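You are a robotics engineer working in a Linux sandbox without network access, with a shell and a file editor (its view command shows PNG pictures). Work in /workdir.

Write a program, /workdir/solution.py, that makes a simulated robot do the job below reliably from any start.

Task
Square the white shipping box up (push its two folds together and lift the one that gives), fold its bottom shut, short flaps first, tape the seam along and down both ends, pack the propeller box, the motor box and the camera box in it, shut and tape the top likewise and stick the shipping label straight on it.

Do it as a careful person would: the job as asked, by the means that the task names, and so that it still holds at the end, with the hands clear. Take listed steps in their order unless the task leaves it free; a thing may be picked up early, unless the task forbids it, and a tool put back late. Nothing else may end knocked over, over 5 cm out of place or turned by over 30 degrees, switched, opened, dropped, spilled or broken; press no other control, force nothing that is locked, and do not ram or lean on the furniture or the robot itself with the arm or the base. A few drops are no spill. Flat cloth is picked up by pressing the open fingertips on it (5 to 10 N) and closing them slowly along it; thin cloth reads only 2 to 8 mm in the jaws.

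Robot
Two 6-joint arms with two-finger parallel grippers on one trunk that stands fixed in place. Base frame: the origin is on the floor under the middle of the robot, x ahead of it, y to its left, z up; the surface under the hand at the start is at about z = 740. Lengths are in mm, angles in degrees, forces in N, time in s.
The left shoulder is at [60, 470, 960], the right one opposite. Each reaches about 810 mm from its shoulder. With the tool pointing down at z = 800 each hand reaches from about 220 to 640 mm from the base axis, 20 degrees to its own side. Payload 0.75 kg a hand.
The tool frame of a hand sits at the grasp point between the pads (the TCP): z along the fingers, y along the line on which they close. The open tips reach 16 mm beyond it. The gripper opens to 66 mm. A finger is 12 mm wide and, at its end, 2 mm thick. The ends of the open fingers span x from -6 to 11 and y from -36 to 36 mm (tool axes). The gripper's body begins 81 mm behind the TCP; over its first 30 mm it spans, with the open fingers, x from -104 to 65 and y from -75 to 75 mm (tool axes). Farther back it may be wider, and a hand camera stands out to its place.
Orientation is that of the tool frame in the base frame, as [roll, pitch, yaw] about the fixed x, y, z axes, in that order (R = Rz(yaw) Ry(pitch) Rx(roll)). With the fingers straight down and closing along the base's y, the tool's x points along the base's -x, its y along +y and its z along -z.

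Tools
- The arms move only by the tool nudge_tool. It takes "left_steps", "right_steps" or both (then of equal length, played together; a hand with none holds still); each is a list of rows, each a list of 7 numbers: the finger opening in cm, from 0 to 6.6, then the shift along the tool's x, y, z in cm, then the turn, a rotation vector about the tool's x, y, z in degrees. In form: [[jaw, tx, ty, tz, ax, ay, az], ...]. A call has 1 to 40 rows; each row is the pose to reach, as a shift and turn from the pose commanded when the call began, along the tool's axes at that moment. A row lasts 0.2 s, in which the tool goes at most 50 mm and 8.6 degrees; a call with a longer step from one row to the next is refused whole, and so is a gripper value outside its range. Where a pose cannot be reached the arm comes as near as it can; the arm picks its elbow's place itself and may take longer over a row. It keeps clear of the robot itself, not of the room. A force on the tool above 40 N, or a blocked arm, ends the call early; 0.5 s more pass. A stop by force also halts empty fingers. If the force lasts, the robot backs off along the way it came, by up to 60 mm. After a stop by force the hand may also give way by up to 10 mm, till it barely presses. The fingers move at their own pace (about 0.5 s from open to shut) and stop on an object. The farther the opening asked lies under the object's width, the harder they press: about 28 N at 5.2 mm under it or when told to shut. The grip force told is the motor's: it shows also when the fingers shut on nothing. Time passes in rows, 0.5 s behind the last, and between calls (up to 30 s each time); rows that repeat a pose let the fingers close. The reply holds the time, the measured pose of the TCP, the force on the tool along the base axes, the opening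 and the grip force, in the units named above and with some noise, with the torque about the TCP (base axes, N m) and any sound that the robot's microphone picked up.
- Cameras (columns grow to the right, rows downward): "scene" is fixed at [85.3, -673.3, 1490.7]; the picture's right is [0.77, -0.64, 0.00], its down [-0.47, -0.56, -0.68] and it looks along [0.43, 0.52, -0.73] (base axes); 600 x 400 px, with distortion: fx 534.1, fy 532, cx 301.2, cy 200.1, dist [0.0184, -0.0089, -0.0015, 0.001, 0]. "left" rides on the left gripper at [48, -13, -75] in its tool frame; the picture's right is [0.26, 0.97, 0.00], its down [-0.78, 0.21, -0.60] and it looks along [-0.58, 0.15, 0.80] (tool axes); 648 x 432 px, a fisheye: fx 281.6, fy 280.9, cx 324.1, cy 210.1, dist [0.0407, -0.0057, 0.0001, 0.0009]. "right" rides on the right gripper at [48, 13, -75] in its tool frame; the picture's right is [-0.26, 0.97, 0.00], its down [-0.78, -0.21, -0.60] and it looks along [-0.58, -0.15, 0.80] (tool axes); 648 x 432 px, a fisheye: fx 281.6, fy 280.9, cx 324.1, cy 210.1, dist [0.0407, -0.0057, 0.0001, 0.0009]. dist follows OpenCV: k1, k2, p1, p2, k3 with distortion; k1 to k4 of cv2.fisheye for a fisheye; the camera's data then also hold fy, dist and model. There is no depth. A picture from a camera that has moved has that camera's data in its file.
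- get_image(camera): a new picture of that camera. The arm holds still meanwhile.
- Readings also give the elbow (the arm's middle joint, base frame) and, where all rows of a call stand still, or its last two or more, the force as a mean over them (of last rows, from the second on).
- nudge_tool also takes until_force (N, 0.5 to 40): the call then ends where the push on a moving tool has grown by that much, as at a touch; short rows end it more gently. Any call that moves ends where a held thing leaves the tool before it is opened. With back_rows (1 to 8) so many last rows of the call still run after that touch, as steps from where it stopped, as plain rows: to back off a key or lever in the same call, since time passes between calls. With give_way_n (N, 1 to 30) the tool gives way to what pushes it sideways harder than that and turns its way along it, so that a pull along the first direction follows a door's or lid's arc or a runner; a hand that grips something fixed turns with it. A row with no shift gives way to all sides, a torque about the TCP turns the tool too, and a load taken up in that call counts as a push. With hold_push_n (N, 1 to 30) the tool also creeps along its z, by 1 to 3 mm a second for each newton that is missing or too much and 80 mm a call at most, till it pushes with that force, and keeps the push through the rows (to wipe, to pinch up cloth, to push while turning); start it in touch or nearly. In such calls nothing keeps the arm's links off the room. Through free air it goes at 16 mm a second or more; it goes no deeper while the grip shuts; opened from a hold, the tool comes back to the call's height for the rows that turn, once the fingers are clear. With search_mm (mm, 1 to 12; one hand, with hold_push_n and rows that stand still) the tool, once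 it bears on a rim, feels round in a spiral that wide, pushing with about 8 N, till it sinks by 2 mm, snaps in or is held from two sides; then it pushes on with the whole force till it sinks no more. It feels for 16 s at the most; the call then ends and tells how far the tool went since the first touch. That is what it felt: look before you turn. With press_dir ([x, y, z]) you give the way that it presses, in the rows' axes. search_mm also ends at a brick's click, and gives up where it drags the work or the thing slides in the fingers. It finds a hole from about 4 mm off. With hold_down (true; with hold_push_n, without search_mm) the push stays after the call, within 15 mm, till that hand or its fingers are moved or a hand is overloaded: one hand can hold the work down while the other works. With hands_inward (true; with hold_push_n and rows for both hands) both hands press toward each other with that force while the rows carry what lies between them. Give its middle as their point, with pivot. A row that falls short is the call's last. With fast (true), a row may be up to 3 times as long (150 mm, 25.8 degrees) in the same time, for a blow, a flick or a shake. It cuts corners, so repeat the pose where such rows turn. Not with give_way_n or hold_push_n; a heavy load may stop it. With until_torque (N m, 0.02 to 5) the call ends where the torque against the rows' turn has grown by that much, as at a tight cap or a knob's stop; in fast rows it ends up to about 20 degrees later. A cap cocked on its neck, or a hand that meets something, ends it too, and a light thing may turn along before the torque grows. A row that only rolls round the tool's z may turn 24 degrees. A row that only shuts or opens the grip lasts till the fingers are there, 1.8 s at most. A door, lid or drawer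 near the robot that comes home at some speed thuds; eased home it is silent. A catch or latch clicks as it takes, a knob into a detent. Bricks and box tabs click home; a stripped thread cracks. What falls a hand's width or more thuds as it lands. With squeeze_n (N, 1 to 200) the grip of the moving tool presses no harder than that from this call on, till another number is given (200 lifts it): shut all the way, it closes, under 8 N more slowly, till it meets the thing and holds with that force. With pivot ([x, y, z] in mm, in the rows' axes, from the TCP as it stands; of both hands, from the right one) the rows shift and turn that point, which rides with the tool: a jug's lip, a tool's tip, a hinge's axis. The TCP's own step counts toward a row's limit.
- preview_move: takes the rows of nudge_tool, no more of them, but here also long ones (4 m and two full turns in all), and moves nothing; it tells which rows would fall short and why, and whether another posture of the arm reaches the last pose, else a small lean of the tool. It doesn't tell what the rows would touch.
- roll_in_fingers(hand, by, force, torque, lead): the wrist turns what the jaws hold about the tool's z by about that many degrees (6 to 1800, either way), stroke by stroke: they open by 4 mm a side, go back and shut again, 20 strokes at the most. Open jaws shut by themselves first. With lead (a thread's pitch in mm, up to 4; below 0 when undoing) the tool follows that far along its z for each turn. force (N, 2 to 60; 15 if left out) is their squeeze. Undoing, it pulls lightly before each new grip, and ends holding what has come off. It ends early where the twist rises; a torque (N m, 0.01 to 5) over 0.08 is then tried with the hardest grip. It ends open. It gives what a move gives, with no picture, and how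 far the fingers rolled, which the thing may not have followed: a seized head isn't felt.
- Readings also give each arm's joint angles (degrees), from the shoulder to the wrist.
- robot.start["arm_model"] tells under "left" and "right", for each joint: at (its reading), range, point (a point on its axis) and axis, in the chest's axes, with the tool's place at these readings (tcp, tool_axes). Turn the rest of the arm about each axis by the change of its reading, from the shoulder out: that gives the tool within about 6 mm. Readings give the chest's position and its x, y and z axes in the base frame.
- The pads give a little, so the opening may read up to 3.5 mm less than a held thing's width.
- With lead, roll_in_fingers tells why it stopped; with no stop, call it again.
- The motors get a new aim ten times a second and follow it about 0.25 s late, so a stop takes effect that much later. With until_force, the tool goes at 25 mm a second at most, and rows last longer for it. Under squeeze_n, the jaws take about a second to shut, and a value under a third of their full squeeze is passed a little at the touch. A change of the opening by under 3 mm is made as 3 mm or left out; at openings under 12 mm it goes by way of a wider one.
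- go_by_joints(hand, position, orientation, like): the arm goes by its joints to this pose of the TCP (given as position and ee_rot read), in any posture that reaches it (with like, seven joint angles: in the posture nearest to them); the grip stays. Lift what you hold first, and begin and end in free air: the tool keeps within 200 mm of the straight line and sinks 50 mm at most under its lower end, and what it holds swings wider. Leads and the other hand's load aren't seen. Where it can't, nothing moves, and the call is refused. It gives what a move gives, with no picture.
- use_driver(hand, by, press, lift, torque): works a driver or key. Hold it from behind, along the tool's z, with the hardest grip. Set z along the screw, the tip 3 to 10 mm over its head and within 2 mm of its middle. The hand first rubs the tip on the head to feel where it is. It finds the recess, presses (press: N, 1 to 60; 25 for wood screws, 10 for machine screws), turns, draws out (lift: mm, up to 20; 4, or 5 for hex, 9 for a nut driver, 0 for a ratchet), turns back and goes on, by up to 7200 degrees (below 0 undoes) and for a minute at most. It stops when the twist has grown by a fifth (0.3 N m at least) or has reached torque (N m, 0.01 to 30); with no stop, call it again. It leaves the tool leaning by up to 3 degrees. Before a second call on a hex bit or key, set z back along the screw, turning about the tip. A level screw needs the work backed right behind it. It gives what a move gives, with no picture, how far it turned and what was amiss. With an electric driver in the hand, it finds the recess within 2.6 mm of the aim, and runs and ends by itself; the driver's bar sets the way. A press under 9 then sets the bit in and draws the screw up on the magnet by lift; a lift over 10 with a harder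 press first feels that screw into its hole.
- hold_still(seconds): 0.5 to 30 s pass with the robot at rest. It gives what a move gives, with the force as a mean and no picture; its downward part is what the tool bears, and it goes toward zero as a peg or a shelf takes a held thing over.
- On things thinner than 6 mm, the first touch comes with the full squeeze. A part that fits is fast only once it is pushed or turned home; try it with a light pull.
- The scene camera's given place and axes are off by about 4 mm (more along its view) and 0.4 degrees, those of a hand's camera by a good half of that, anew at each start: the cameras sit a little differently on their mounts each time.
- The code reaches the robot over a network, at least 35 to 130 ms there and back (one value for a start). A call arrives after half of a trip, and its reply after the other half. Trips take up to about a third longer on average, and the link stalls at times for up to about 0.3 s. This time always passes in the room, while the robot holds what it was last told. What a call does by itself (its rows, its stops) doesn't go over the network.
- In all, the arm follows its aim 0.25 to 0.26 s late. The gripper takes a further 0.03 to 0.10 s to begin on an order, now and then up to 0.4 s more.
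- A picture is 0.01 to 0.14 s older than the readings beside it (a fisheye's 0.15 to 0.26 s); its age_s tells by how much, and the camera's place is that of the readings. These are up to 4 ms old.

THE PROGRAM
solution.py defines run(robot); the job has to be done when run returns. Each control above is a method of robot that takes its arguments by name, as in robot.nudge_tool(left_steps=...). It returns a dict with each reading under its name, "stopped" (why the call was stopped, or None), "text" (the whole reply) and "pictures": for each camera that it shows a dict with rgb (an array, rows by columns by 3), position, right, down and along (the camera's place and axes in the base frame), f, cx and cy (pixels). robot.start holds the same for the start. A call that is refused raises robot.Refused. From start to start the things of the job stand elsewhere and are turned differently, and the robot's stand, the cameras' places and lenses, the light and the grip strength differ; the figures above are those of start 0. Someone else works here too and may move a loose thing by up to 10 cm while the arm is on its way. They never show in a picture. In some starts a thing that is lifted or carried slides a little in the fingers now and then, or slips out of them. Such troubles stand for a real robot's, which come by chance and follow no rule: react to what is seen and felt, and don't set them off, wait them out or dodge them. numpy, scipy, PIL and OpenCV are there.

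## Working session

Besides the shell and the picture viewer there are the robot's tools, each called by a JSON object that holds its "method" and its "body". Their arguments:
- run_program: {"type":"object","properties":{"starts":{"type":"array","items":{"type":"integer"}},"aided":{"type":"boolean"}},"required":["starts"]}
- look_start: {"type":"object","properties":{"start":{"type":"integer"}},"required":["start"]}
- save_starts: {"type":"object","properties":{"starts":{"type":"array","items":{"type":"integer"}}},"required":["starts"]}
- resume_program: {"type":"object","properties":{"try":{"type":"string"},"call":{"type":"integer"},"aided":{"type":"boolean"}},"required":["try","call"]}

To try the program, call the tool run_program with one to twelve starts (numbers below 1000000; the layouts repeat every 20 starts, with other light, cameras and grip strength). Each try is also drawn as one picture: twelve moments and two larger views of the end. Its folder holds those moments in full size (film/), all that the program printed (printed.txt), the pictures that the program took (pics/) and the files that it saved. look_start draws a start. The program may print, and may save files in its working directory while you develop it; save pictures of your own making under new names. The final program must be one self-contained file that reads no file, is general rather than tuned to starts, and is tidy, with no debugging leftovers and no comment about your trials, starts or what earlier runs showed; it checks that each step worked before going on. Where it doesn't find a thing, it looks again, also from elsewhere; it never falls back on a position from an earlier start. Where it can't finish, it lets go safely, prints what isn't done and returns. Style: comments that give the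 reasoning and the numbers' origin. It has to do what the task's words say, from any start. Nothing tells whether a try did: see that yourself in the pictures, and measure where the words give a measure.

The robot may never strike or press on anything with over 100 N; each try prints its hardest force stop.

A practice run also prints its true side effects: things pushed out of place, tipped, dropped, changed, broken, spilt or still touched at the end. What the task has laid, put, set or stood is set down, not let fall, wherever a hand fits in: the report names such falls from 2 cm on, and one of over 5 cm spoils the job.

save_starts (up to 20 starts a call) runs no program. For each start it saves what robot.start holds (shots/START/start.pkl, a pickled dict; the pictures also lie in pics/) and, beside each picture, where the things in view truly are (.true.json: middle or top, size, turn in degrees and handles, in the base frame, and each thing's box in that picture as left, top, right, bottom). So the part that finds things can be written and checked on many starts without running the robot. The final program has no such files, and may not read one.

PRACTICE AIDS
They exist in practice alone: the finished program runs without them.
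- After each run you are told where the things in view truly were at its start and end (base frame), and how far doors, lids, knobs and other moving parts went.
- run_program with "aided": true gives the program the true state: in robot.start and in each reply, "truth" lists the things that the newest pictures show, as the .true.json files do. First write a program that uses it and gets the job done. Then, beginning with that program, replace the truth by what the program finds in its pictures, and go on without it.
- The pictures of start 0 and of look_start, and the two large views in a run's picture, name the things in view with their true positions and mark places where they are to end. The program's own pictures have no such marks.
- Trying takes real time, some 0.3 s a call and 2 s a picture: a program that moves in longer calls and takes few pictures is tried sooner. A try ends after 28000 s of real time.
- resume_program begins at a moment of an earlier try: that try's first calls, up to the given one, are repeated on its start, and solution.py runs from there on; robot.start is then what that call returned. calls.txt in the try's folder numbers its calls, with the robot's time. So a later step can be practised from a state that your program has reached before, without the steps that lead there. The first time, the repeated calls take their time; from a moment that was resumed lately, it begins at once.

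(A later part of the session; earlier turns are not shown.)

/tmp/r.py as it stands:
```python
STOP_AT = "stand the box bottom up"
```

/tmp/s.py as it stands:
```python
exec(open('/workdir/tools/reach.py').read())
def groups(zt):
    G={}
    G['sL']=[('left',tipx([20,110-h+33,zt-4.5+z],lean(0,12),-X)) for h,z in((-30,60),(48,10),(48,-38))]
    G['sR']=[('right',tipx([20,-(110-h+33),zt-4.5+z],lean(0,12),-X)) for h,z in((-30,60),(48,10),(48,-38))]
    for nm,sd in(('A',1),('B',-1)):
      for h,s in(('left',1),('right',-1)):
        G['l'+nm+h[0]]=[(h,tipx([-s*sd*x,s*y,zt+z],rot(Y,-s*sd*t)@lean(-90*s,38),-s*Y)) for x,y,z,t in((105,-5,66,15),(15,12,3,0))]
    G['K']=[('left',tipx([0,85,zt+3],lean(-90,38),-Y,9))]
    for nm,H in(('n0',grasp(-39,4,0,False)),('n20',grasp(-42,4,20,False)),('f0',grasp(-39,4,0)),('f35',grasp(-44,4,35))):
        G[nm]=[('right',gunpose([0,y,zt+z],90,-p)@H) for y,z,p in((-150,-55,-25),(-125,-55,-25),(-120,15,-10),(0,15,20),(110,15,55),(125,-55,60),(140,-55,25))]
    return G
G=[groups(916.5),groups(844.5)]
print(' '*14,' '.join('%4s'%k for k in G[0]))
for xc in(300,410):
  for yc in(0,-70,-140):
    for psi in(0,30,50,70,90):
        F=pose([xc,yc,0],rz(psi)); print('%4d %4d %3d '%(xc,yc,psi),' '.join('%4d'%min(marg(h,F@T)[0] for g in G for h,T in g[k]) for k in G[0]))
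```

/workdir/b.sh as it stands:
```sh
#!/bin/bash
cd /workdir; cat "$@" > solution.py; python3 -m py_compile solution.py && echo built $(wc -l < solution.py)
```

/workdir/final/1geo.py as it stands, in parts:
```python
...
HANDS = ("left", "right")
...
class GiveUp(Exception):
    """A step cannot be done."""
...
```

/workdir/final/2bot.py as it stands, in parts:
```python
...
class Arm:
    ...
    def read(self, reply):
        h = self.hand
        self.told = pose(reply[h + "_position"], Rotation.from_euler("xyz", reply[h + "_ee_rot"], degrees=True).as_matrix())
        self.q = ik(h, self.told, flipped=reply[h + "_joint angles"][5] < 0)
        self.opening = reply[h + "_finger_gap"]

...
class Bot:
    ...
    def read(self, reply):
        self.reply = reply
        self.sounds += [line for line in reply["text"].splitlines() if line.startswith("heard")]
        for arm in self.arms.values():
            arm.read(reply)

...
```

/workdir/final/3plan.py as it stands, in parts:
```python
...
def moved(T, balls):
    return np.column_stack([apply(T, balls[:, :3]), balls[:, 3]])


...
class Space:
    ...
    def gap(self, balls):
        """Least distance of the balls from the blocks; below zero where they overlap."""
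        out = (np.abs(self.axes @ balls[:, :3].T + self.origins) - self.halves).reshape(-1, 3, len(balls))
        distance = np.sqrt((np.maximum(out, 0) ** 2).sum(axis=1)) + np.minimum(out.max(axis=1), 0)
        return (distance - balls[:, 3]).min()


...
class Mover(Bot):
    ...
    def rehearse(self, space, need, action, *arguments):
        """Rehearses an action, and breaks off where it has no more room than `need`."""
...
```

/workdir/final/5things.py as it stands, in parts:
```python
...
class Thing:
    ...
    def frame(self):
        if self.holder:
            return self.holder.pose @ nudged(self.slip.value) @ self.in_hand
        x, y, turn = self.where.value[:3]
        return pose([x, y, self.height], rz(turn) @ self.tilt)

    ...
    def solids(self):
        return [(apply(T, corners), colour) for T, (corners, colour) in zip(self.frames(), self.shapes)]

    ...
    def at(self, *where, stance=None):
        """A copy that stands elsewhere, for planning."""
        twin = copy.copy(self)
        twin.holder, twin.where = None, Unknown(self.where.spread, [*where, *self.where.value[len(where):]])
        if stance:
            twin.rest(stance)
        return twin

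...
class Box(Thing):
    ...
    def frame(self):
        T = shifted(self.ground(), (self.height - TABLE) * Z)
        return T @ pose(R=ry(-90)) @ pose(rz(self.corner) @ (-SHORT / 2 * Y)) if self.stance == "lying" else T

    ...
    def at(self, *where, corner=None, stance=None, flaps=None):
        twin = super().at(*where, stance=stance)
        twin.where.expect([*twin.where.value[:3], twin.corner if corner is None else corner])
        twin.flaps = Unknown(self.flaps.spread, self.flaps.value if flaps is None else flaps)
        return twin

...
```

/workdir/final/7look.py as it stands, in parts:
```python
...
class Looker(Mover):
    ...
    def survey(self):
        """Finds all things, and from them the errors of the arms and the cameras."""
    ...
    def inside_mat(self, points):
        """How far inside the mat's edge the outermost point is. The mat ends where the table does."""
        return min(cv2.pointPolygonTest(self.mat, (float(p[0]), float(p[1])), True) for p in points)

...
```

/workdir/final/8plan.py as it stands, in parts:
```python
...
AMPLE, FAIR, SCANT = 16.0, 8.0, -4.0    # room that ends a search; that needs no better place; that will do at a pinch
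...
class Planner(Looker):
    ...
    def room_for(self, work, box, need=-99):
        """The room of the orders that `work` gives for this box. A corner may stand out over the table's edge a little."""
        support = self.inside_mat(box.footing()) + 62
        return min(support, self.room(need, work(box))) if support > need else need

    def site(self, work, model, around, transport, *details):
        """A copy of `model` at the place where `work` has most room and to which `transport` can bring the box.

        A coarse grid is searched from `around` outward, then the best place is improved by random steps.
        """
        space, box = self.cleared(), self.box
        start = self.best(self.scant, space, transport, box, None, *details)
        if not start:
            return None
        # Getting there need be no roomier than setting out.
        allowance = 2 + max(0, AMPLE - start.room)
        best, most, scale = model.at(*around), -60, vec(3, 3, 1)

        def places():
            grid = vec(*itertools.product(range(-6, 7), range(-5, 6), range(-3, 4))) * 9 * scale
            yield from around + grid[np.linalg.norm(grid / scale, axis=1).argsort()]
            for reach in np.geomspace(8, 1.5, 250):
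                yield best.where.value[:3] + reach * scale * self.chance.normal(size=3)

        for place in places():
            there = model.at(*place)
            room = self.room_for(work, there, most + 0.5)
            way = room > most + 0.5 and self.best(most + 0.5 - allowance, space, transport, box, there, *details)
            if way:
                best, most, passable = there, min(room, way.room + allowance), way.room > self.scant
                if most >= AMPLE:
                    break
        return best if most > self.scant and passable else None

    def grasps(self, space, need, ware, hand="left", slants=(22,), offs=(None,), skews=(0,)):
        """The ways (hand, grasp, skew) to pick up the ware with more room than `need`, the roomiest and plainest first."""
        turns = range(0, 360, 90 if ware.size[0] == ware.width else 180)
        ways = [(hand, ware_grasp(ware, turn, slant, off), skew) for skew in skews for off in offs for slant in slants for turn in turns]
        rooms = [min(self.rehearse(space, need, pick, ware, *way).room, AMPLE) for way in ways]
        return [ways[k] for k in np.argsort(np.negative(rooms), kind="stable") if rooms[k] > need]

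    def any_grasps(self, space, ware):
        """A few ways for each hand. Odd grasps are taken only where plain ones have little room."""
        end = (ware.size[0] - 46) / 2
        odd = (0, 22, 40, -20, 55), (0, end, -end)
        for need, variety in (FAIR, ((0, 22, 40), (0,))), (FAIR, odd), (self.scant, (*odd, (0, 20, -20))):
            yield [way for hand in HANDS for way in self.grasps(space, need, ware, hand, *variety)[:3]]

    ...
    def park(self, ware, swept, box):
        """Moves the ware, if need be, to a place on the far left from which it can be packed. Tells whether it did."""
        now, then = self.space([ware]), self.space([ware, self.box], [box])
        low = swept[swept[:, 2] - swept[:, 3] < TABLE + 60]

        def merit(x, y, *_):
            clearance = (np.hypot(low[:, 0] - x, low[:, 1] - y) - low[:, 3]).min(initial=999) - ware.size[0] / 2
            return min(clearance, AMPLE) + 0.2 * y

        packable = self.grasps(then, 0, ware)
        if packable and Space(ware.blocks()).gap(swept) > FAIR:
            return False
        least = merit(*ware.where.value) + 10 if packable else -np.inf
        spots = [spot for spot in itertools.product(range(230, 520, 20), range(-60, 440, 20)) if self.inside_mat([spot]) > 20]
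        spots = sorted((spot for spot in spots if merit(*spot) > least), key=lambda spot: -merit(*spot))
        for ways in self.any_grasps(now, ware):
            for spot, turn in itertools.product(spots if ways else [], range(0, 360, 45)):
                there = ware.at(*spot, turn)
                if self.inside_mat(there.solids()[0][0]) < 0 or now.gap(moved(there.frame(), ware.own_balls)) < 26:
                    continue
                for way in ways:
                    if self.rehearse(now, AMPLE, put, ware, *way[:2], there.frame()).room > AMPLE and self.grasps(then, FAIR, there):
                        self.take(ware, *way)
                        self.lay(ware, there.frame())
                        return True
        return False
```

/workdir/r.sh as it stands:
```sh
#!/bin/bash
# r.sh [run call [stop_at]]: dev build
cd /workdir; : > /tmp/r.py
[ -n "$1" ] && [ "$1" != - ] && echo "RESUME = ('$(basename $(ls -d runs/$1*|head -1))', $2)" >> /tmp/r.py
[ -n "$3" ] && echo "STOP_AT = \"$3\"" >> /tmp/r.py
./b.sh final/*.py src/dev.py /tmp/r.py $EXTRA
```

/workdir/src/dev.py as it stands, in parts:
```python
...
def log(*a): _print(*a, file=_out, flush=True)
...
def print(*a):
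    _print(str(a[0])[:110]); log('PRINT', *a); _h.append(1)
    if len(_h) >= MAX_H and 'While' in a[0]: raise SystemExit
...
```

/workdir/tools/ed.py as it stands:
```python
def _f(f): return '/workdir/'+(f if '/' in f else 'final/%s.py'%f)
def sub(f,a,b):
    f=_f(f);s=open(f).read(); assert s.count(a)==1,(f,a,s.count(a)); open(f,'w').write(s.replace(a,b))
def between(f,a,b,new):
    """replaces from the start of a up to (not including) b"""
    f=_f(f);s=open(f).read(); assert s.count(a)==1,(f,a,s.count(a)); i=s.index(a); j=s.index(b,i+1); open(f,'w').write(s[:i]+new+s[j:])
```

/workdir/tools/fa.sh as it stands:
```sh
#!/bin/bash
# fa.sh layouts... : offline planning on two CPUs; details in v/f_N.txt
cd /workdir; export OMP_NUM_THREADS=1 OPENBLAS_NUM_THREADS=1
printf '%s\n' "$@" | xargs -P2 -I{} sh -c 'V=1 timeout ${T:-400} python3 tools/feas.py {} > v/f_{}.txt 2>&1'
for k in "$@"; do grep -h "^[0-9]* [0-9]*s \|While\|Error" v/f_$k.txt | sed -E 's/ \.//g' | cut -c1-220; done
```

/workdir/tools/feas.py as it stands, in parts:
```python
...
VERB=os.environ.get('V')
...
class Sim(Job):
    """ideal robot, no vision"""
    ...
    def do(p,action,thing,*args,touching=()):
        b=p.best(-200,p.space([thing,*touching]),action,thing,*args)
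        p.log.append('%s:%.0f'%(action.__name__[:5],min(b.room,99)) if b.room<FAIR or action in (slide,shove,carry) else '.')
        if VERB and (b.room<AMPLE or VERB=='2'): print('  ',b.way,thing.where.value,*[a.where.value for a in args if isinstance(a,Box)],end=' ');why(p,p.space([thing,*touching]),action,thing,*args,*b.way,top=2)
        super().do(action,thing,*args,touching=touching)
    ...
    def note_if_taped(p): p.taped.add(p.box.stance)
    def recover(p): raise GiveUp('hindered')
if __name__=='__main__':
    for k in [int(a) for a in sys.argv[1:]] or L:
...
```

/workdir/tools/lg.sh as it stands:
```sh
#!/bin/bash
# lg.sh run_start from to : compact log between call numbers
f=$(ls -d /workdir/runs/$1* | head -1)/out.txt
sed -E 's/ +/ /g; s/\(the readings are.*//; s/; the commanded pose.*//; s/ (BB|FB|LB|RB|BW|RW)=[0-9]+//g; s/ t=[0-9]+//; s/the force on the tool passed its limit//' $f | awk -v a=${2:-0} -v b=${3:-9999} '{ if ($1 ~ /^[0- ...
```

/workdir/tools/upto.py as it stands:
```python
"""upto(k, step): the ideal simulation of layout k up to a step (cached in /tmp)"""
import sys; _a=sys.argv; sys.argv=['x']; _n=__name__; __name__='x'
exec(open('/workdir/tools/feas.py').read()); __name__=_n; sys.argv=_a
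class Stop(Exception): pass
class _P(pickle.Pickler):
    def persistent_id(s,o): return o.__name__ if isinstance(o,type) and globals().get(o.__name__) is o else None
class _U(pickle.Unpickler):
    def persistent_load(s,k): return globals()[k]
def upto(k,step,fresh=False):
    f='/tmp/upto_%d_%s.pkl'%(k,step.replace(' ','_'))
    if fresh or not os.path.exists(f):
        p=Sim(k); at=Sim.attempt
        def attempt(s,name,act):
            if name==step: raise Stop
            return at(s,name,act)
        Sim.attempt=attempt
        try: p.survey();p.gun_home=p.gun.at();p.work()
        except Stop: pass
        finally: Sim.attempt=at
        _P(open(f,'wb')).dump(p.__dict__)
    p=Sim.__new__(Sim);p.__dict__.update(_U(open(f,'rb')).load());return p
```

```bash
cd /workdir; python3 - <<'E'
exec(open('/workdir/tools/ed.py').read())
sub('8plan','''            room = self.room_for(work, there, most + 0.5)
            way = room > most + 0.5 and self.best(most + 0.5 - allowance, space, transport, box, there, *details)
            if way:
                best, most, passable = there, min(room, way.room + allowance), way.room > self.scant
                if most >= AMPLE:
                    break
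        return best if most > self.scant and passable else None
''','''            need = most + 0.5
            room = self.room_for(work, there, need)
            way = room > need and self.best(max(need - allowance, min(need, self.scant)), space, transport, box, there, *details)
            if way:
                best, most = there, min(room, way.room + allowance * (way.room > self.scant))
                if most >= AMPLE:
                    break
        return best if most > self.scant else None
''')
sub('8plan','''            for spot, turn in itertools.product(spots if ways else [], range(0, 360, 45)):
                there = ware.at(*spot, turn)
                if self.inside_mat(there.solids()[0][0]) < 0 or now.gap(moved(there.frame(), ware.own_balls)) < 26:
                    continue
                for way in ways:
                    if self.rehearse(now, AMPLE, put, ware, *way[:2], there.frame()).room > AMPLE and self.grasps(then, FAIR, there):
''','''            # What only the right hand can take, it may just pass on to the left one.
            spaces = [then] + [now] * all(hand == "right" for hand, *_ in ways)
            for space, spot, turn in itertools.product(spaces if ways else [], spots, range(0, 360, 45)):
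                there = ware.at(*spot, turn)
                if self.inside_mat(there.solids()[0][0]) < 0 or now.gap(moved(there.frame(), ware.own_balls)) < 20:
                    continue
                for way in ways:
                    if self.rehearse(now, AMPLE, put, ware, *way[:2], there.frame()).room > AMPLE and self.grasps(space, FAIR, there):
''')
s=open('tools/feas.py').read()
s=s.replace("        if VERB and (b.room<AMPLE","        if action is pick and thing in p.wares: p.log[-1]+='[%s%.0f%s]'%(args[0][0],np.degrees(np.arccos(-args[1][2,2]))*np.sign(1),'/%d'%args[2] if args[2] else '') if args[0]=='right' or args[2] or -args[1][2,2]<0.9 else ''\n        if VERB and (b.room<AMPLE")
s=s.replace("    def recover(p)","    def attempt(p,name,act):\n        if name==os.environ.get('STOP'): raise GiveUp('')\n        super().attempt(name,act)\n    def recover(p)")
s=s.replace("def recover(p): raise GiveUp('hindered')","def recover(p):\n        if p.scant<-10: raise GiveUp('hindered')")
open('tools/feas.py','w').write(s)
E
time STOP="square the box" tools/fa.sh $(seq 20 39)
```

```text
20 8s park:p pick:7[l55/-20] park:c slide:20
21 6s park:p park:m pick:5[l22/-20] park:c slide:24
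22 29s park:p slide:3 open_:3 park:m stand:-3
23 9s park:p park:c slide:25 park:m
24 7s pick:-0 park:p park:m slide:21
25 9s park:c slide:13
26 12s park:p[r40] park:m slide:18 park:c
27 4s[r55] park:c park:c slide:19 park:m
28 5s park:p park:m slide:14
29 3s park:p[r40] park:m slide:33
30 3s park:p park:m slide:16
31 2s park:p slide:34
32 6s park:p[l40/-20] park:c slide:25 park:m
33 3s[l55] park:p park:m slide:37
34 7s park:p slide:16
35 3s park:p slide:30
36 12s park:m[l40] park:c slide:12
37 3s pick:1[l0/-20] park:p park:m slide:17
38 55s park:p[l40] park:m slide:8 open_:4 park:c stand:7
39 3s[r55] park:p park:m slide:15 park:p
real	1m59.670s
user	3m13.542s
sys	0m0.748s
```

```bash
cd /workdir; cat > /tmp/o7.py <<'E'
exec(open('/workdir/tools/upto.py').read())
for k in L:
  p=Sim(k); p.survey()
  for w in p.wares:
    end=(w.size[0]-46)/2; sp=p.space([w]); out=[]
    def bestroom(*v):
        r=[(p.rehearse(sp,-99,pick,w,*way).room,way[0][0]) for h in HANDS for way in p.grasps(sp,-20,w,h,*v)[:1]]
        return '%.0f%s'%max(r) if r else '--'
    if p.grasps(sp,FAIR,w,'left',(0,22,40,-20,55),(0,end,-end)): continue
    print(k,w.name,w.where.value,'odd',bestroom((0,22,40,-20,55),(0,end,-end)),'odd+',bestroom((0,11,22,31,40,-20,-35,48,55,62),(0,end,-end,-end-10,end+10)),'skew14',bestroom((0,22,40,55),(-end,),(14,-14)),'skew14e',bestroom((0,22,40,55),(-end-8,),(16,-16)),'skew20',bestroom((0,22,40,-20,55),(0,end,-end),(20,-20)))
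E
V= python3 /tmp/o7.py
```

```text
20 camera box [235.  -8.  80.] odd -10l odd+ -7l skew14 6l skew14e 7l skew20 11l
21 camera box [229. 172.  69.] odd -2l odd+ 1l skew14 11l skew14e 8l skew20 12l
24 propeller box [443.  -5.  89.] odd 7r odd+ 7r skew14 24r skew14e 21r skew20 20r
26 motor box [505. -33. -50.] odd 16r odd+ 16r skew14 29r skew14e 31r skew20 32r
27 camera box [474.  33. -88.] odd 8r odd+ 11r skew14 12r skew14e 16r skew20 15r
29 motor box [562.  15. -65.] odd 18r odd+ 20r skew14 20r skew14e 26r skew20 19r
32 camera box [245. 122.  77.] odd 6l odd+ 7l skew14 15l skew14e 15l skew20 18l
37 propeller box [468.  98. -77.] odd -1l odd+ 5l skew14 6r skew14e 3l skew20 2l
39 propeller box [524.  60.  61.] odd 11r odd+ 11r skew14 29r skew14e 31r skew20 23r
```

```bash
cd /workdir; python3 - <<'E'
exec(open('/workdir/tools/ed.py').read())
sub('8plan','''        odd = (0, 22, 40, -20, 55), (0, end, -end)
        for need, variety in (FAIR, ((0, 22, 40), (0,))), (FAIR, odd), (self.scant, (*odd, (0, 20, -20))):
''','''        plain, odd = ((0, 22, 40), (0,)), ((0, 22, 40, -20, 55), (0, end, -end))
        # Set more askew, or farther from the ware's near end, a finger would come down on its edge.
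        askew = (0, 22, 40, 55), (-end,), (14, -14)
        for need, variety in [(FAIR, plain), *itertools.product((FAIR, 3, self.scant), (odd, askew))]:
''')
E
time STOP="square the box" tools/fa.sh 20 21 24 26 27 29 32 33 37 39; tools/fa.sh 38 22
```

```text
20 8s park:p pick:6[l55/-14] park:c slide:20
21 6s park:p park:m pick:8[l40/-14] park:c slide:24
24 8s pick:-0 park:p park:m slide:21
26 10s park:p[r40] park:m slide:18 park:c
27 4s[r55] park:c park:c slide:19 park:m
29 2s park:p[r40] park:m slide:33
32 4s park:p[l22/-14] park:c slide:25 park:m
33 2s[l55] park:p park:m slide:37
37 2s pick:5[l40/14] park:p park:m slide:17
39 3s[r55] park:p park:m slide:15 park:p
38 140s park:p[l40] park:m slide:8 open_:4 park:c stand:7 carry:36 carry:24 carry:21 carry:23 shove:8
22 188s park:p slide:3 open_:3 park:m stand:-3 carry:46 carry:23 carry:24 carry:9 tape:4
real	0m26.598s
user	0m51.588s
sys	0m0.358s
```

```bash
cd /workdir; EXTRA="" ./r.sh
```

```text
built 2544
```

{"method": "run_program", "body": {"starts": [48,49,50,51], "aided": true}}

```text
start 48: the program ran to its end; ended at 1902 s after 1005 calls; force stops 1, the hardest at 40 N; side effects: none; picture: runs/116_start48/film.png
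truly, at the start (base frame, mm): propeller box middle [348.0, 80.0, 755.0], turned 86.0 degrees; white shipping box inside top [457.0, -102.0, 818.0], turned -122.0 degrees; motor box middle [266.0, -60.0, 760.0], turned -88.0 degrees; camera box middle [428.0, 229.0, 757.0], turned 127.0 degrees; shipping label middle [558.0, 184.0, 815.0], turned -55.0 degrees; white shipping box back bottom flap middle [340.0, -205.0, 751.0], turned to 0.0 degrees (shut 90.0, open 0.0); white shipping box left bottom flap middle [442.0, -51.0, 748.0], turned to 0.0 degrees (shut 90.0, open 0.0); white shipping box front bottom flap middle [420.0, -79.0, 742.0], turned to 0.0 degrees (shut 90.0, open 0.0); white shipping box right bottom flap middle [324.0, -237.0, 744.0], turned to -0.0 degrees (shut 90.0, open 0.0); white shipping box back wall middle [415.0, -253.0, 751.0], turned to 178.0 degrees (shut 90.0, open 0.0); label feeder middle [580.0, 199.0, 777.0], turned -55.0 degrees; white shipping box right wall middle [396.0, -283.0, 744.0], turned to 2.0 degrees (shut 90.0, open 0.0); white shipping box left wall middle [514.0, -97.0, 748.0], turned to 2.0 degrees (shut 90.0, open 0.0); white shipping box back top flap middle [490.0, -300.0, 751.0], turned to 0.0 degrees (shut 90.0, open 0.0); white shipping box front top flap middle [570.0, -174.0, 742.0], turned to 0.0 degrees (shut 90.0, open 0.0); white shipping box right top flap middle [468.0, -328.0, 744.0], turned to -0.0 degrees (shut 90.0, open 0.0)
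truly, at the end (base frame, mm): white shipping box middle [404.0, -126.0, 793.0], turned 130.0 degrees; shipping label middle [486.0, -58.0, 845.0], turned -140.0 degrees; blue tape gun middle [417.0, -508.0, 769.0], turned 22.0 degrees; nose camera middle [281.0, 580.0, 750.0], turned -90.0 degrees; green clip-in battery middle [380.0, 547.0, 754.0], turned -90.0 degrees; purple flight controller middle [280.0, 650.0, 745.0], turned -90.0 degrees; top plate middle [383.0, 640.0, 747.0], turned -90.0 degrees
truly, parts that move: white shipping box back bottom flap turns from 90 (shut) to 0 (open) degrees: 0 at the start, -1 to 90.5 on the way, 90 at the end; white shipping box left bottom flap turns from 90 (shut) to 0 (open) degrees: 0 at the start, 0 to 153.9 on the way, 89.7 at the end; white shipping box front bottom flap turns from 90 (shut) to 0 (open) degrees: 0 at the start, -0.5 to 90.5 on the way, 89.9 at the end; white shipping box right bottom flap turns from 90 (shut) to 0 (open) degrees: -0 at the start, -0.1 to 153.9 on the way, 89.7 at the end; white shipping box back wall turns from 90 (shut) to 0 (open) degrees: 178 at the start, 49.5 to 178 on the way, 90.9 at the end; white shipping box right wall turns from 90 (shut) to 0 (open) degrees: 2 at the start, 2 to 130.5 on the way, 89.1 at the end; white shipping box left wall turns from 90 (shut) to 0 (open) degrees: 2 at the start, 2 to 130.5 on the way, 89.1 at the end; white shipping box back top flap turns from 90 (shut) to 0 (open) degrees: 0 at the start, -64.3 to 90.3 on the way, 90.1 at the end
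While trying to open the flat box: the motor box is not in the fingers.
While trying to tape the top: no room to tape the shipping box.
The box is packed, taped and labelled.

start 49: the program ran to its end; ended at 1340 s after 760 calls; force stops 0; side effects: none; picture: runs/116_start49/film.png
truly, at the start (base frame, mm): white shipping box middle [366.0, -142.0, 742.0], turned -84.0 degrees; propeller box middle [367.0, 82.0, 755.0], turned 20.0 degrees; white shipping box inside top [321.0, -147.0, 818.0], turned -84.0 degrees; motor box middle [561.0, 10.0, 760.0], turned -155.0 degrees; camera box middle [345.0, 231.0, 757.0], turned 178.0 degrees; shipping label middle [559.0, 162.0, 815.0], turned -102.0 degrees; white shipping box left wall middle [362.0, -107.0, 748.0], turned to 2.0 degrees (shut 90.0, open 0.0); white shipping box back wall middle [382.0, -291.0, 751.0], turned to 178.0 degrees (shut 90.0, open 0.0); white shipping box front bottom flap middle [277.0, -152.0, 742.0], turned to 0.0 degrees (shut 90.0, open 0.0); white shipping box left bottom flap middle [278.0, -116.0, 748.0], turned to 0.0 degrees (shut 90.0, open 0.0); white shipping box front top flap middle [454.0, -133.0, 742.0], turned to 0.0 degrees (shut 90.0, open 0.0); white shipping box back bottom flap middle [293.0, -301.0, 751.0], turned to 0.0 degrees (shut 90.0, open 0.0); white shipping box left top flap middle [446.0, -98.0, 748.0], turned to 0.0 degrees (shut 90.0, open 0.0); white shipping box back top flap middle [470.0, -282.0, 751.0], turned to 0.0 degrees (shut 90.0, open 0.0); label feeder middle [584.0, 156.0, 777.0], turned -102.0 degrees; blue tape gun middle [430.0, -511.0, 769.0], turned 12.0 degrees
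truly, at the end (base frame, mm): white shipping box middle [358.0, -151.0, 792.0], turned 143.0 degrees; shipping label middle [423.0, -65.0, 845.0], turned -127.0 degrees; nose camera middle [282.0, 530.0, 750.0], turned -90.0 degrees; blue tape gun middle [429.0, -509.0, 769.0], turned 12.0 degrees; green clip-in battery middle [380.0, 497.0, 754.0], turned -90.0 degrees; purple flight controller middle [280.0, 600.0, 745.0], turned -90.0 degrees; top plate middle [383.0, 590.0, 747.0], turned -90.0 degrees; white shipping box front top flap middle [381.0, -121.0, 843.0], turned to 90.2 degrees (shut 90.0, open 0.0); red trainer propeller middle [531.0, 550.0, 750.0], turned 0.0 degrees
truly, parts that move: white shipping box left wall turns from 90 (shut) to 0 (open) degrees: 2 at the start, 2 to 131.1 on the way, 89.3 at the end; white shipping box back wall turns from 90 (shut) to 0 (open) degrees: 178 at the start, 48.9 to 178 on the way, 90.7 at the end; white shipping box front bottom flap turns from 90 (shut) to 0 (open) degrees: 0 at the start, -1.5 to 90.4 on the way, 90 at the end; white shipping box left bottom flap turns from 90 (shut) to 0 (open) degrees: 0 at the start, -1.2 to 152.7 on the way, 89.7 at the end; white shipping box front top flap turns from 90 (shut) to 0 (open) degrees: 0 at the start, -67.4 to 90.3 on the way, 90.2 at the end; white shipping box back bottom flap turns from 90 (shut) to 0 (open) degrees: 0 at the start, -1.5 to 90.4 on the way, 90 at the end; white shipping box left top flap turns from 90 (shut) to 0 (open) degrees: 0 at the start, 0 to 145 on the way, 89.9 at the end; white shipping box back top flap turns from 90 (shut) to 0 (open) degrees: 0 at the start, -64.3 to 90.3 on the way, 90.2 at the end
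While trying to pack the propeller box: the motor box is not in the fingers.
The box is packed, taped and labelled.

start 50: the program ran to its end; ended at 1042 s after 590 calls; force stops 0; side effects: none; picture: runs/116_start50/film.png
truly, at the start (base frame, mm): white shipping box middle [383.0, -180.0, 742.0], turned -90.0 degrees; propeller box middle [393.0, 55.0, 755.0], turned -88.0 degrees; white shipping box inside top [338.0, -180.0, 818.0], turned -90.0 degrees; motor box middle [300.0, 5.0, 760.0], turned -86.0 degrees; camera box middle [284.0, 125.0, 757.0], turned -41.0 degrees; shipping label middle [515.0, 85.0, 815.0], turned -90.0 degrees; white shipping box back top flap middle [472.0, -330.0, 751.0], turned to 0.0 degrees (shut 90.0, open 0.0); white shipping box back wall middle [383.0, -330.0, 751.0], turned to 178.0 degrees (shut 90.0, open 0.0); white shipping box front top flap middle [472.0, -180.0, 742.0], turned to 0.0 degrees (shut 90.0, open 0.0); white shipping box left top flap middle [468.0, -145.0, 748.0], turned to 0.0 degrees (shut 90.0, open 0.0); white shipping box left wall middle [383.0, -145.0, 748.0], turned to 2.0 degrees (shut 90.0, open 0.0); white shipping box back bottom flap middle [294.0, -330.0, 751.0], turned to 0.0 degrees (shut 90.0, open 0.0); label feeder middle [541.0, 85.0, 777.0], turned -90.0 degrees; white shipping box front bottom flap middle [294.0, -180.0, 742.0], turned to 0.0 degrees (shut 90.0, open 0.0); white shipping box left bottom flap middle [298.0, -145.0, 748.0], turned to 0.0 degrees (shut 90.0, open 0.0); blue tape gun middle [419.0, -566.0, 769.0], turned 10.0 degrees
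truly, at the end (base frame, mm): white shipping box middle [441.0, -178.0, 792.0], turned 130.0 degrees; propeller box middle [307.0, 283.0, 755.0], turned 1.0 degrees; motor box middle [432.0, 283.0, 760.0], turned 1.0 degrees; camera box middle [514.0, 244.0, 757.0], turned 45.0 degrees; shipping label middle [515.0, 85.0, 815.0], turned -90.0 degrees; white shipping box right top flap middle [426.0, -40.0, 877.0], turned to 0.1 degrees (shut 90.0, open 0.0); white shipping box left top flap middle [570.0, -212.0, 877.0], turned to -0.1 degrees (shut 90.0, open 0.0); white shipping box front top flap middle [442.0, -177.0, 881.0], turned to 1.5 degrees (shut 90.0, open 0.0); white shipping box back top flap middle [554.0, -75.0, 881.0], turned to 1.0 degrees (shut 90.0, open 0.0); white shipping box right wall middle [426.0, -40.0, 792.0], turned to 87.5 degrees (shut 90.0, open 0.0); white shipping box left wall middle [569.0, -212.0, 792.0], turned to 87.5 degrees (shut 90.0, open 0.0); label feeder middle [541.0, 85.0, 777.0], turned -90.0 degrees; leaflet middle [774.0, -245.0, 873.0], turned -90.0 degrees; white shipping box right bottom flap middle [451.0, -68.0, 746.0], turned to 90.2 degrees (shut 90.0, open 0.0); white shipping box back wall middle [554.0, -74.0, 792.0], turned to 92.5 degrees (shut 90.0, open 0.0); white shipping box left bottom flap middle [544.0, -183.0, 746.0], turned to 90.6 degrees (shut 90.0, open 0.0)
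truly, parts that move: white shipping box back top flap turns from 90 (shut) to 0 (open) degrees: 0 at the start, -0.2 to 2.5 on the way, 1 at the end; white shipping box back wall turns from 90 (shut) to 0 (open) degrees: 178 at the start, 49.1 to 178 on the way, 92.5 at the end; white shipping box front top flap turns from 90 (shut) to 0 (open) degrees: 0 at the start, 0 to 1.9 on the way, 1.5 at the end; white shipping box left top flap turns from 90 (shut) to 0 (open) degrees: 0 at the start, -0.1 to 0 on the way, -0.1 at the end; white shipping box left wall turns from 90 (shut) to 0 (open) degrees: 2 at the start, 2 to 130.9 on the way, 87.5 at the end; white shipping box back bottom flap turns from 90 (shut) to 0 (open) degrees: 0 at the start, -2 to 90.5 on the way, 90.2 at the end; white shipping box front bottom flap turns from 90 (shut) to 0 (open) degrees: 0 at the start, -1.2 to 90.4 on the way, 90.3 at the end; white shipping box left bottom flap turns from 90 (shut) to 0 (open) degrees: 0 at the start, -1.1 to 154.8 on the way, 90.6 at the end
While trying to lay the tape gun ready: the tape gun has been moved.
While trying to bend the long top flaps out: no room to flare the shipping box.
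While trying to bend the long top flaps out: no room to flare the shipping box.
While trying to bend the long top flaps out: no room to flare the shipping box.
While trying to bend the long top flaps out: no room to flare the shipping box.
While trying to bend the long top flaps out: no room to flare the shipping box.
While trying to bend the long top flaps out: no room to flare the shipping box.

start 51: the program ran to its end; ended at 1502 s after 846 calls; force stops 0; side effects: propeller box was let fall 2 cm into its place; picture: runs/116_start51/film.png
truly, at the start (base frame, mm): white shipping box middle [384.0, -74.0, 742.0], turned -92.0 degrees; propeller box middle [470.0, 111.0, 755.0], turned -1.0 degrees; white shipping box inside top [340.0, -72.0, 818.0], turned -92.0 degrees; motor box middle [461.0, 289.0, 760.0], turned -112.0 degrees; camera box middle [367.0, 239.0, 757.0], turned 75.0 degrees; shipping label middle [556.0, 244.0, 815.0], turned -102.0 degrees; white shipping box left wall middle [386.0, -38.0, 748.0], turned to 2.0 degrees (shut 90.0, open 0.0); white shipping box left bottom flap middle [301.0, -35.0, 748.0], turned to 0.0 degrees (shut 90.0, open 0.0); white shipping box front bottom flap middle [296.0, -70.0, 742.0], turned to 0.0 degrees (shut 90.0, open 0.0); white shipping box left top flap middle [471.0, -42.0, 748.0], turned to 0.0 degrees (shut 90.0, open 0.0); white shipping box front top flap middle [473.0, -77.0, 742.0], turned to 0.0 degrees (shut 90.0, open 0.0); white shipping box back wall middle [378.0, -223.0, 751.0], turned to 178.0 degrees (shut 90.0, open 0.0); white shipping box back bottom flap middle [289.0, -220.0, 751.0], turned to 0.0 degrees (shut 90.0, open 0.0); white shipping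 box back top flap middle [467.0, -227.0, 751.0], turned to 0.0 degrees (shut 90.0, open 0.0); white shipping box right wall middle [377.0, -259.0, 744.0], turned to 2.0 degrees (shut 90.0, open 0.0); white shipping box right bottom flap middle [292.0, -255.0, 744.0], turned to -0.0 degrees (shut 90.0, open 0.0)
truly, at the end (base frame, mm): white shipping box middle [408.0, -157.0, 793.0], turned 135.0 degrees; shipping label middle [488.0, -81.0, 845.0], turned -136.0 degrees; nose camera middle [332.0, 580.0, 750.0], turned -90.0 degrees; green clip-in battery middle [430.0, 547.0, 754.0], turned -90.0 degrees; purple flight controller middle [330.0, 650.0, 745.0], turned -90.0 degrees; blue tape gun middle [548.0, -449.0, 769.0], turned 3.0 degrees; white shipping box front top flap middle [435.0, -130.0, 843.0], turned to 90.2 degrees (shut 90.0, open 0.0)
truly, parts that move: white shipping box left wall turns from 90 (shut) to 0 (open) degrees: 2 at the start, 2 to 130.7 on the way, 87.4 at the end; white shipping box left bottom flap turns from 90 (shut) to 0 (open) degrees: 0 at the start, -0.8 to 151.6 on the way, 89.7 at the end; white shipping box front bottom flap turns from 90 (shut) to 0 (open) degrees: 0 at the start, -1.5 to 90.3 on the way, 89.9 at the end; white shipping box left top flap turns from 90 (shut) to 0 (open) degrees: 0 at the start, -0.2 to 153.4 on the way, 90.5 at the end; white shipping box front top flap turns from 90 (shut) to 0 (open) degrees: 0 at the start, -66.1 to 90.3 on the way, 90.2 at the end; white shipping box back wall turns from 90 (shut) to 0 (open) degrees: 178 at the start, 49.3 to 178 on the way, 92.6 at the end; white shipping box back bottom flap turns from 90 (shut) to 0 (open) degrees: 0 at the start, -1.6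 to 90.3 on the way, 90 at the end; white shipping box back top flap turns from 90 (shut) to 0 (open) degrees: 0 at the start, -62.7 to 90.3 on the way, 90.2 at the end
While trying to open the flat box: the propeller box is not in the fingers.
While trying to pack the propeller box: the propeller box has been moved.
The box is packed, taped and labelled.
```

```bash
cd /workdir; W=140 tools/lg.sh 116_start50 430 600 | head -60; echo ------; W=140 tools/lg.sh 116_start48 | grep -B4 -A4 "PRINT"; echo -----; W=140 tools/lg.sh 116_start49 | grep -B3 -A3 "PRINT";echo -----; W=140 tools/lg.sh 116_start51 | grep -B3 -A3 "PRINT"
```

```text
 431 look on flaps [355.8 -44.7 47.5 87.2] fl [84. 86. -1. 1.] met 0.70 | off [-4.7 -2.8 -0.5] yaw -42.0 tilt 90 LW=87
STEP 431 fold the bottom's long flaps cpu=69
 431 fold shippi room 39 ((35, 35),)
 450 look on flaps [353.8 -45.7 47.8 87.4] fl [86. 86. 44. 45.] met 0.75 | off [-4.2 -3.2 -0.5] yaw -42.0 tilt 90 LW=87
STEP 450 tape the bottom cpu=70
 450 pick tape g room 35 ()
 465 tape shippi room 21 (66, 0)
 heard 485:rip 487:rip, rip 490:rip 491:rip, rip 495:rip, rip, rip, rip 496:rip 503:rip 505:rip 509:snap
 510 put tape g room 34 ()
 530 look on flaps [355.3 -47.6 47.4 87.6] fl [90. 90. 89. 89.] met 0.78 | off [-4. -2.9 -0.5] yaw -42.0 tilt 90 LW=87
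 tape ############... ###########.... ##################################### facing 0.67 -0.47
STEP 540 turn the box over cpu=75
 540 flip shippi room 14 (50, -30) [360. -45. 75. 87.6]
 heard 556:thud, thud
 share (5, 2, 8) 54 0.00
 share (5, 2, 8) 54 0.00
 565 look on bottom [ 492.7 -129. 39.5 92.9] fl [0. 1. 3. 2.] met 0.70 | off [-5.1 -2.6 0.2] yaw 130.0 tilt 90 LW=88
STEP 565 bend the long top flaps out cpu=83
 565 flare shippi room -78 ((24, 12),)
 flare room -78
 -78 left stretch [582. -51. 959.]
 -6 left q2 [613. -25. 881.] [-42. 70. 11. 1. 77. 12.]
PRINT While trying to bend the long top flaps out: no room to flare the shipping box.
 570 look on bottom [ 492.8 -129.1 39.5 92.8] fl [2. 1. 2. 2.] met 0.72 | off [-5. -2.8 0.2] yaw 130.0 tilt 90 LW=88
STEP 570 bend the long top flaps out cpu=85
 570 flare shippi room -78 ((24, 12),)
 flare room -78
 -78 left stretch [582. -51. 959.]
 -6 left q2 [613. -25. 881.] [-42. 70. 11. 1. 77. 12.]
PRINT While trying to bend the long top flaps out: no room to flare the shipping box.
 575 look on bottom [ 492.7 -129.2 39.5 92.8] fl [2. 1. 2. 2.] met 0.72 | off [-5.2 -2.8 0.2] yaw 130.0 tilt 90 LW=88
STEP 575 bend the long top flaps out cpu=86
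 575 flare shippi room -78 ((24, 12),)
 flare room -78
 -78 left stretch [582. -52. 959.]
 -6 left q2 [613. -26. 881.] [-42. 70. 11. 1. 77. 12.]
PRINT While trying to bend the long top flaps out: no room to flare the shipping box.
 580 look on bottom [ 492.7 -129.1 39.6 92.7] fl [1. 2. 3. 2.] met 0.73 | off [-5.2 -2.7 0.2] yaw 130.0 tilt 90 LW=88
STEP 580 bend the long top flaps out cpu=87
 580 flare shippi room -78 ((24, 12),)
 flare room -78
 -78 left stretch [582. -51. 959.]
 -6 left q2 [613. -25. 881.] [-42. 70. 11. 1. 77. 12.]
PRINT While trying to bend the long top flaps out: no room to flare the shipping box.
 585 look on bottom [ 492.6 -129.4 39.5 92.8] fl [1. 1. 3. 2.] met 0.72 | off [-5.2 -3. 0.2] yaw 130.0 tilt 90 LW=88
STEP 585 bend the long top flaps out cpu=88
 585 flare shippi room -78 ((24, 12),)
 flare room -78
 -78 left stretch [581. -52. 959.]
 -6 left q2 [613. -26. 881.] [-42. 70. 11. 1. 77. 12.]
PRINT While trying to bend the long top flaps out: no room to flare the shipping box.
 590 look on bottom [ 492.8 -129.3 39.5 92.8] fl [2. 2. 3. 2.] met 0.72 | off [-5. -2.9 0.2] yaw 130.0 tilt 90 LW=88
STEP 590 bend the long top flaps out cpu=89
 590 flare shippi room -78 ((24, 12),)
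 flare room -78
 -78 left stretch [582. -52. 959.]
 -6 left q2 [613. -26. 881.] [-42. 70. 11. 1. 77. 12.]
PRINT While trying to bend the long top flaps out: no room to flare the shipping box.
END 590 cpu=89
------
STEP 126 open the flat box cpu=33
 126 pick propel room 65 ()
 140 put propel room 45 ()
 148 pick motor room 22 ()
PRINT While trying to open the flat box: the motor box is not in the fingers.
 166 look lying [ 494.4 -127. -32.3 2.6] fl [0. 0. 0. 0.] met 0.83 |
 171 look motor box [ 261.3 -134.1 760. ] -4.8 met 0.84 | off [-1.7 -0.1 0. ] yaw -95.0 tilt 0
STEP 171 open the flat box cpu=43
 171 pick motor room 12 ()
--
 728 tape shippi room -31 (66, 25)
 tape room -31
 -31 left stretch [533. -15. 892.]
 -24 left q2 [533. -15. 855.] [-32. 76. 11. -51. 83. 80.]
PRINT While trying to tape the top: no room to tape the shipping box.
 728 put tape g room 15 ()
 742 look on bottom [490.7 -77.9 43.9 91. ] fl [86. 86. 47. 40.] met 0.76 | off [-1.7 -0.1 -0.8] yaw 134.0 tilt 90 BT=46 FT=40 LT=87 LW=89 R
STEP 742 tape the top cpu=149
 742 shove shippi room 7 (90, 40, -45) [474.7 -60.2 51.4 91. ]
--
 977 pick tape g room 72 ()
 987 put tape g room 83 ()
 988 hold tape gun [ 413.3 -609.2 838.3] 13.1 met 0.64 | off [-0.7 -1.2 -3.7] yaw 13.0 tilt 2 moved [ 0.2 0. -3. ] [ 0. -5.6 0. ]
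 1003 look tape gun [ 416.2 -506.7 769. ] 23.5 met 0.66 | off [-0.8 1.3 0. ] yaw 22.0 tilt 0
PRINT The box is packed, taped and labelled.
END 1005 cpu=207
-----
 407 look on bottom [359.5 -18.2 47.7 92.2] fl [ 0. 2. -31. -32.] met 0.66 | off [0. 1.1 0.2] yaw 138.0 tilt 90 BT=-31 FT=-33 LW=87
STEP 407 pack the propeller box cpu=37
 407 pick motor room 18 ()
PRINT While trying to pack the propeller box: the motor box is not in the fingers.
 423 look on bottom [359.4 -18.4 47.6 92.4] fl [ 1. 2. -30. -32.] met 0.68 | off [0.1 0.9 0.2] yaw 138.0 tilt 90 BT=-31 FT=-33 LW=87
 share 3 651 0.00
 428 look motor box [362.9 153.1 760. ] -1.8 met 0.61 | off [-1.1 2.1 0. ] yaw -92.0 tilt 0
--
 743 put tape g room 84 ()
 744 hold tape gun [ 420.9 -676.1 844.3] 1.9 met 0.40 | off [ 2.9 -0.1 2.3] yaw 1.0 tilt 2 moved [0. 0. 0.] [0. 0. 0.]
 758 look tape gun [ 431.6 -507.5 769. ] 13.4 met 0.78 | off [2.6 1.5 0. ] yaw 12.0 tilt 0
PRINT The box is packed, taped and labelled.
END 760 cpu=90
-----
 126 look tape gun [ 438.5 -617. 769. ] 13.7 met 0.40 | off [-2.5 1. 0. ] yaw 12.0 tilt 0
STEP 126 open the flat box cpu=33
 126 pick propel room 33 ()
PRINT While trying to open the flat box: the propeller box is not in the fingers.
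 147 look lying [383. -74.2 -2.6 2.9] fl [0. 0. 0. 0.] met 0.86 | off [-1. -0.2 -0.2] yaw -92.0 tilt 0
 152 look propeller box [397.4 114.7 755. ] -1.2 met 0.75 | off [-1.6 1.7 0. ] yaw -1.0 tilt 0
STEP 152 open the flat box cpu=35
--
 443 look on bottom [359. -16.6 38.3 92.1] fl [ 2. -2. -29. -31.] met 0.60 | off [-2.4 1.6 0.2] yaw 129.0 tilt 90 BT=-30 FT=-32 LW=87
STEP 443 pack the propeller box cpu=77
 443 pick propel room 10 ()
PRINT While trying to pack the propeller box: the propeller box has been moved.
 454 look on bottom [359.2 -17. 38.3 92.2] fl [ 2. -2. -29. -30.] met 0.60 | off [-2.2 1.2 0.2] yaw 129.0 tilt 90 BT=-30 FT=-32 LW=87
 share 2 651 0.00
 459 look propeller box [357.7 383.4 755. ] 0.2 met 0.70 | off [-0.3 0.4 0. ] yaw 0.0 tilt 0
--
 770 pick tape g room 78 ()
 780 put tape g room 85 ()
 844 look tape gun [ 547.3 -449. 769. ] 4.4 met 0.56 | off [-0.7 -0. 0. ] yaw 3.0 tilt 0
PRINT The box is packed, taped and labelled.
END 846 cpu=129
```

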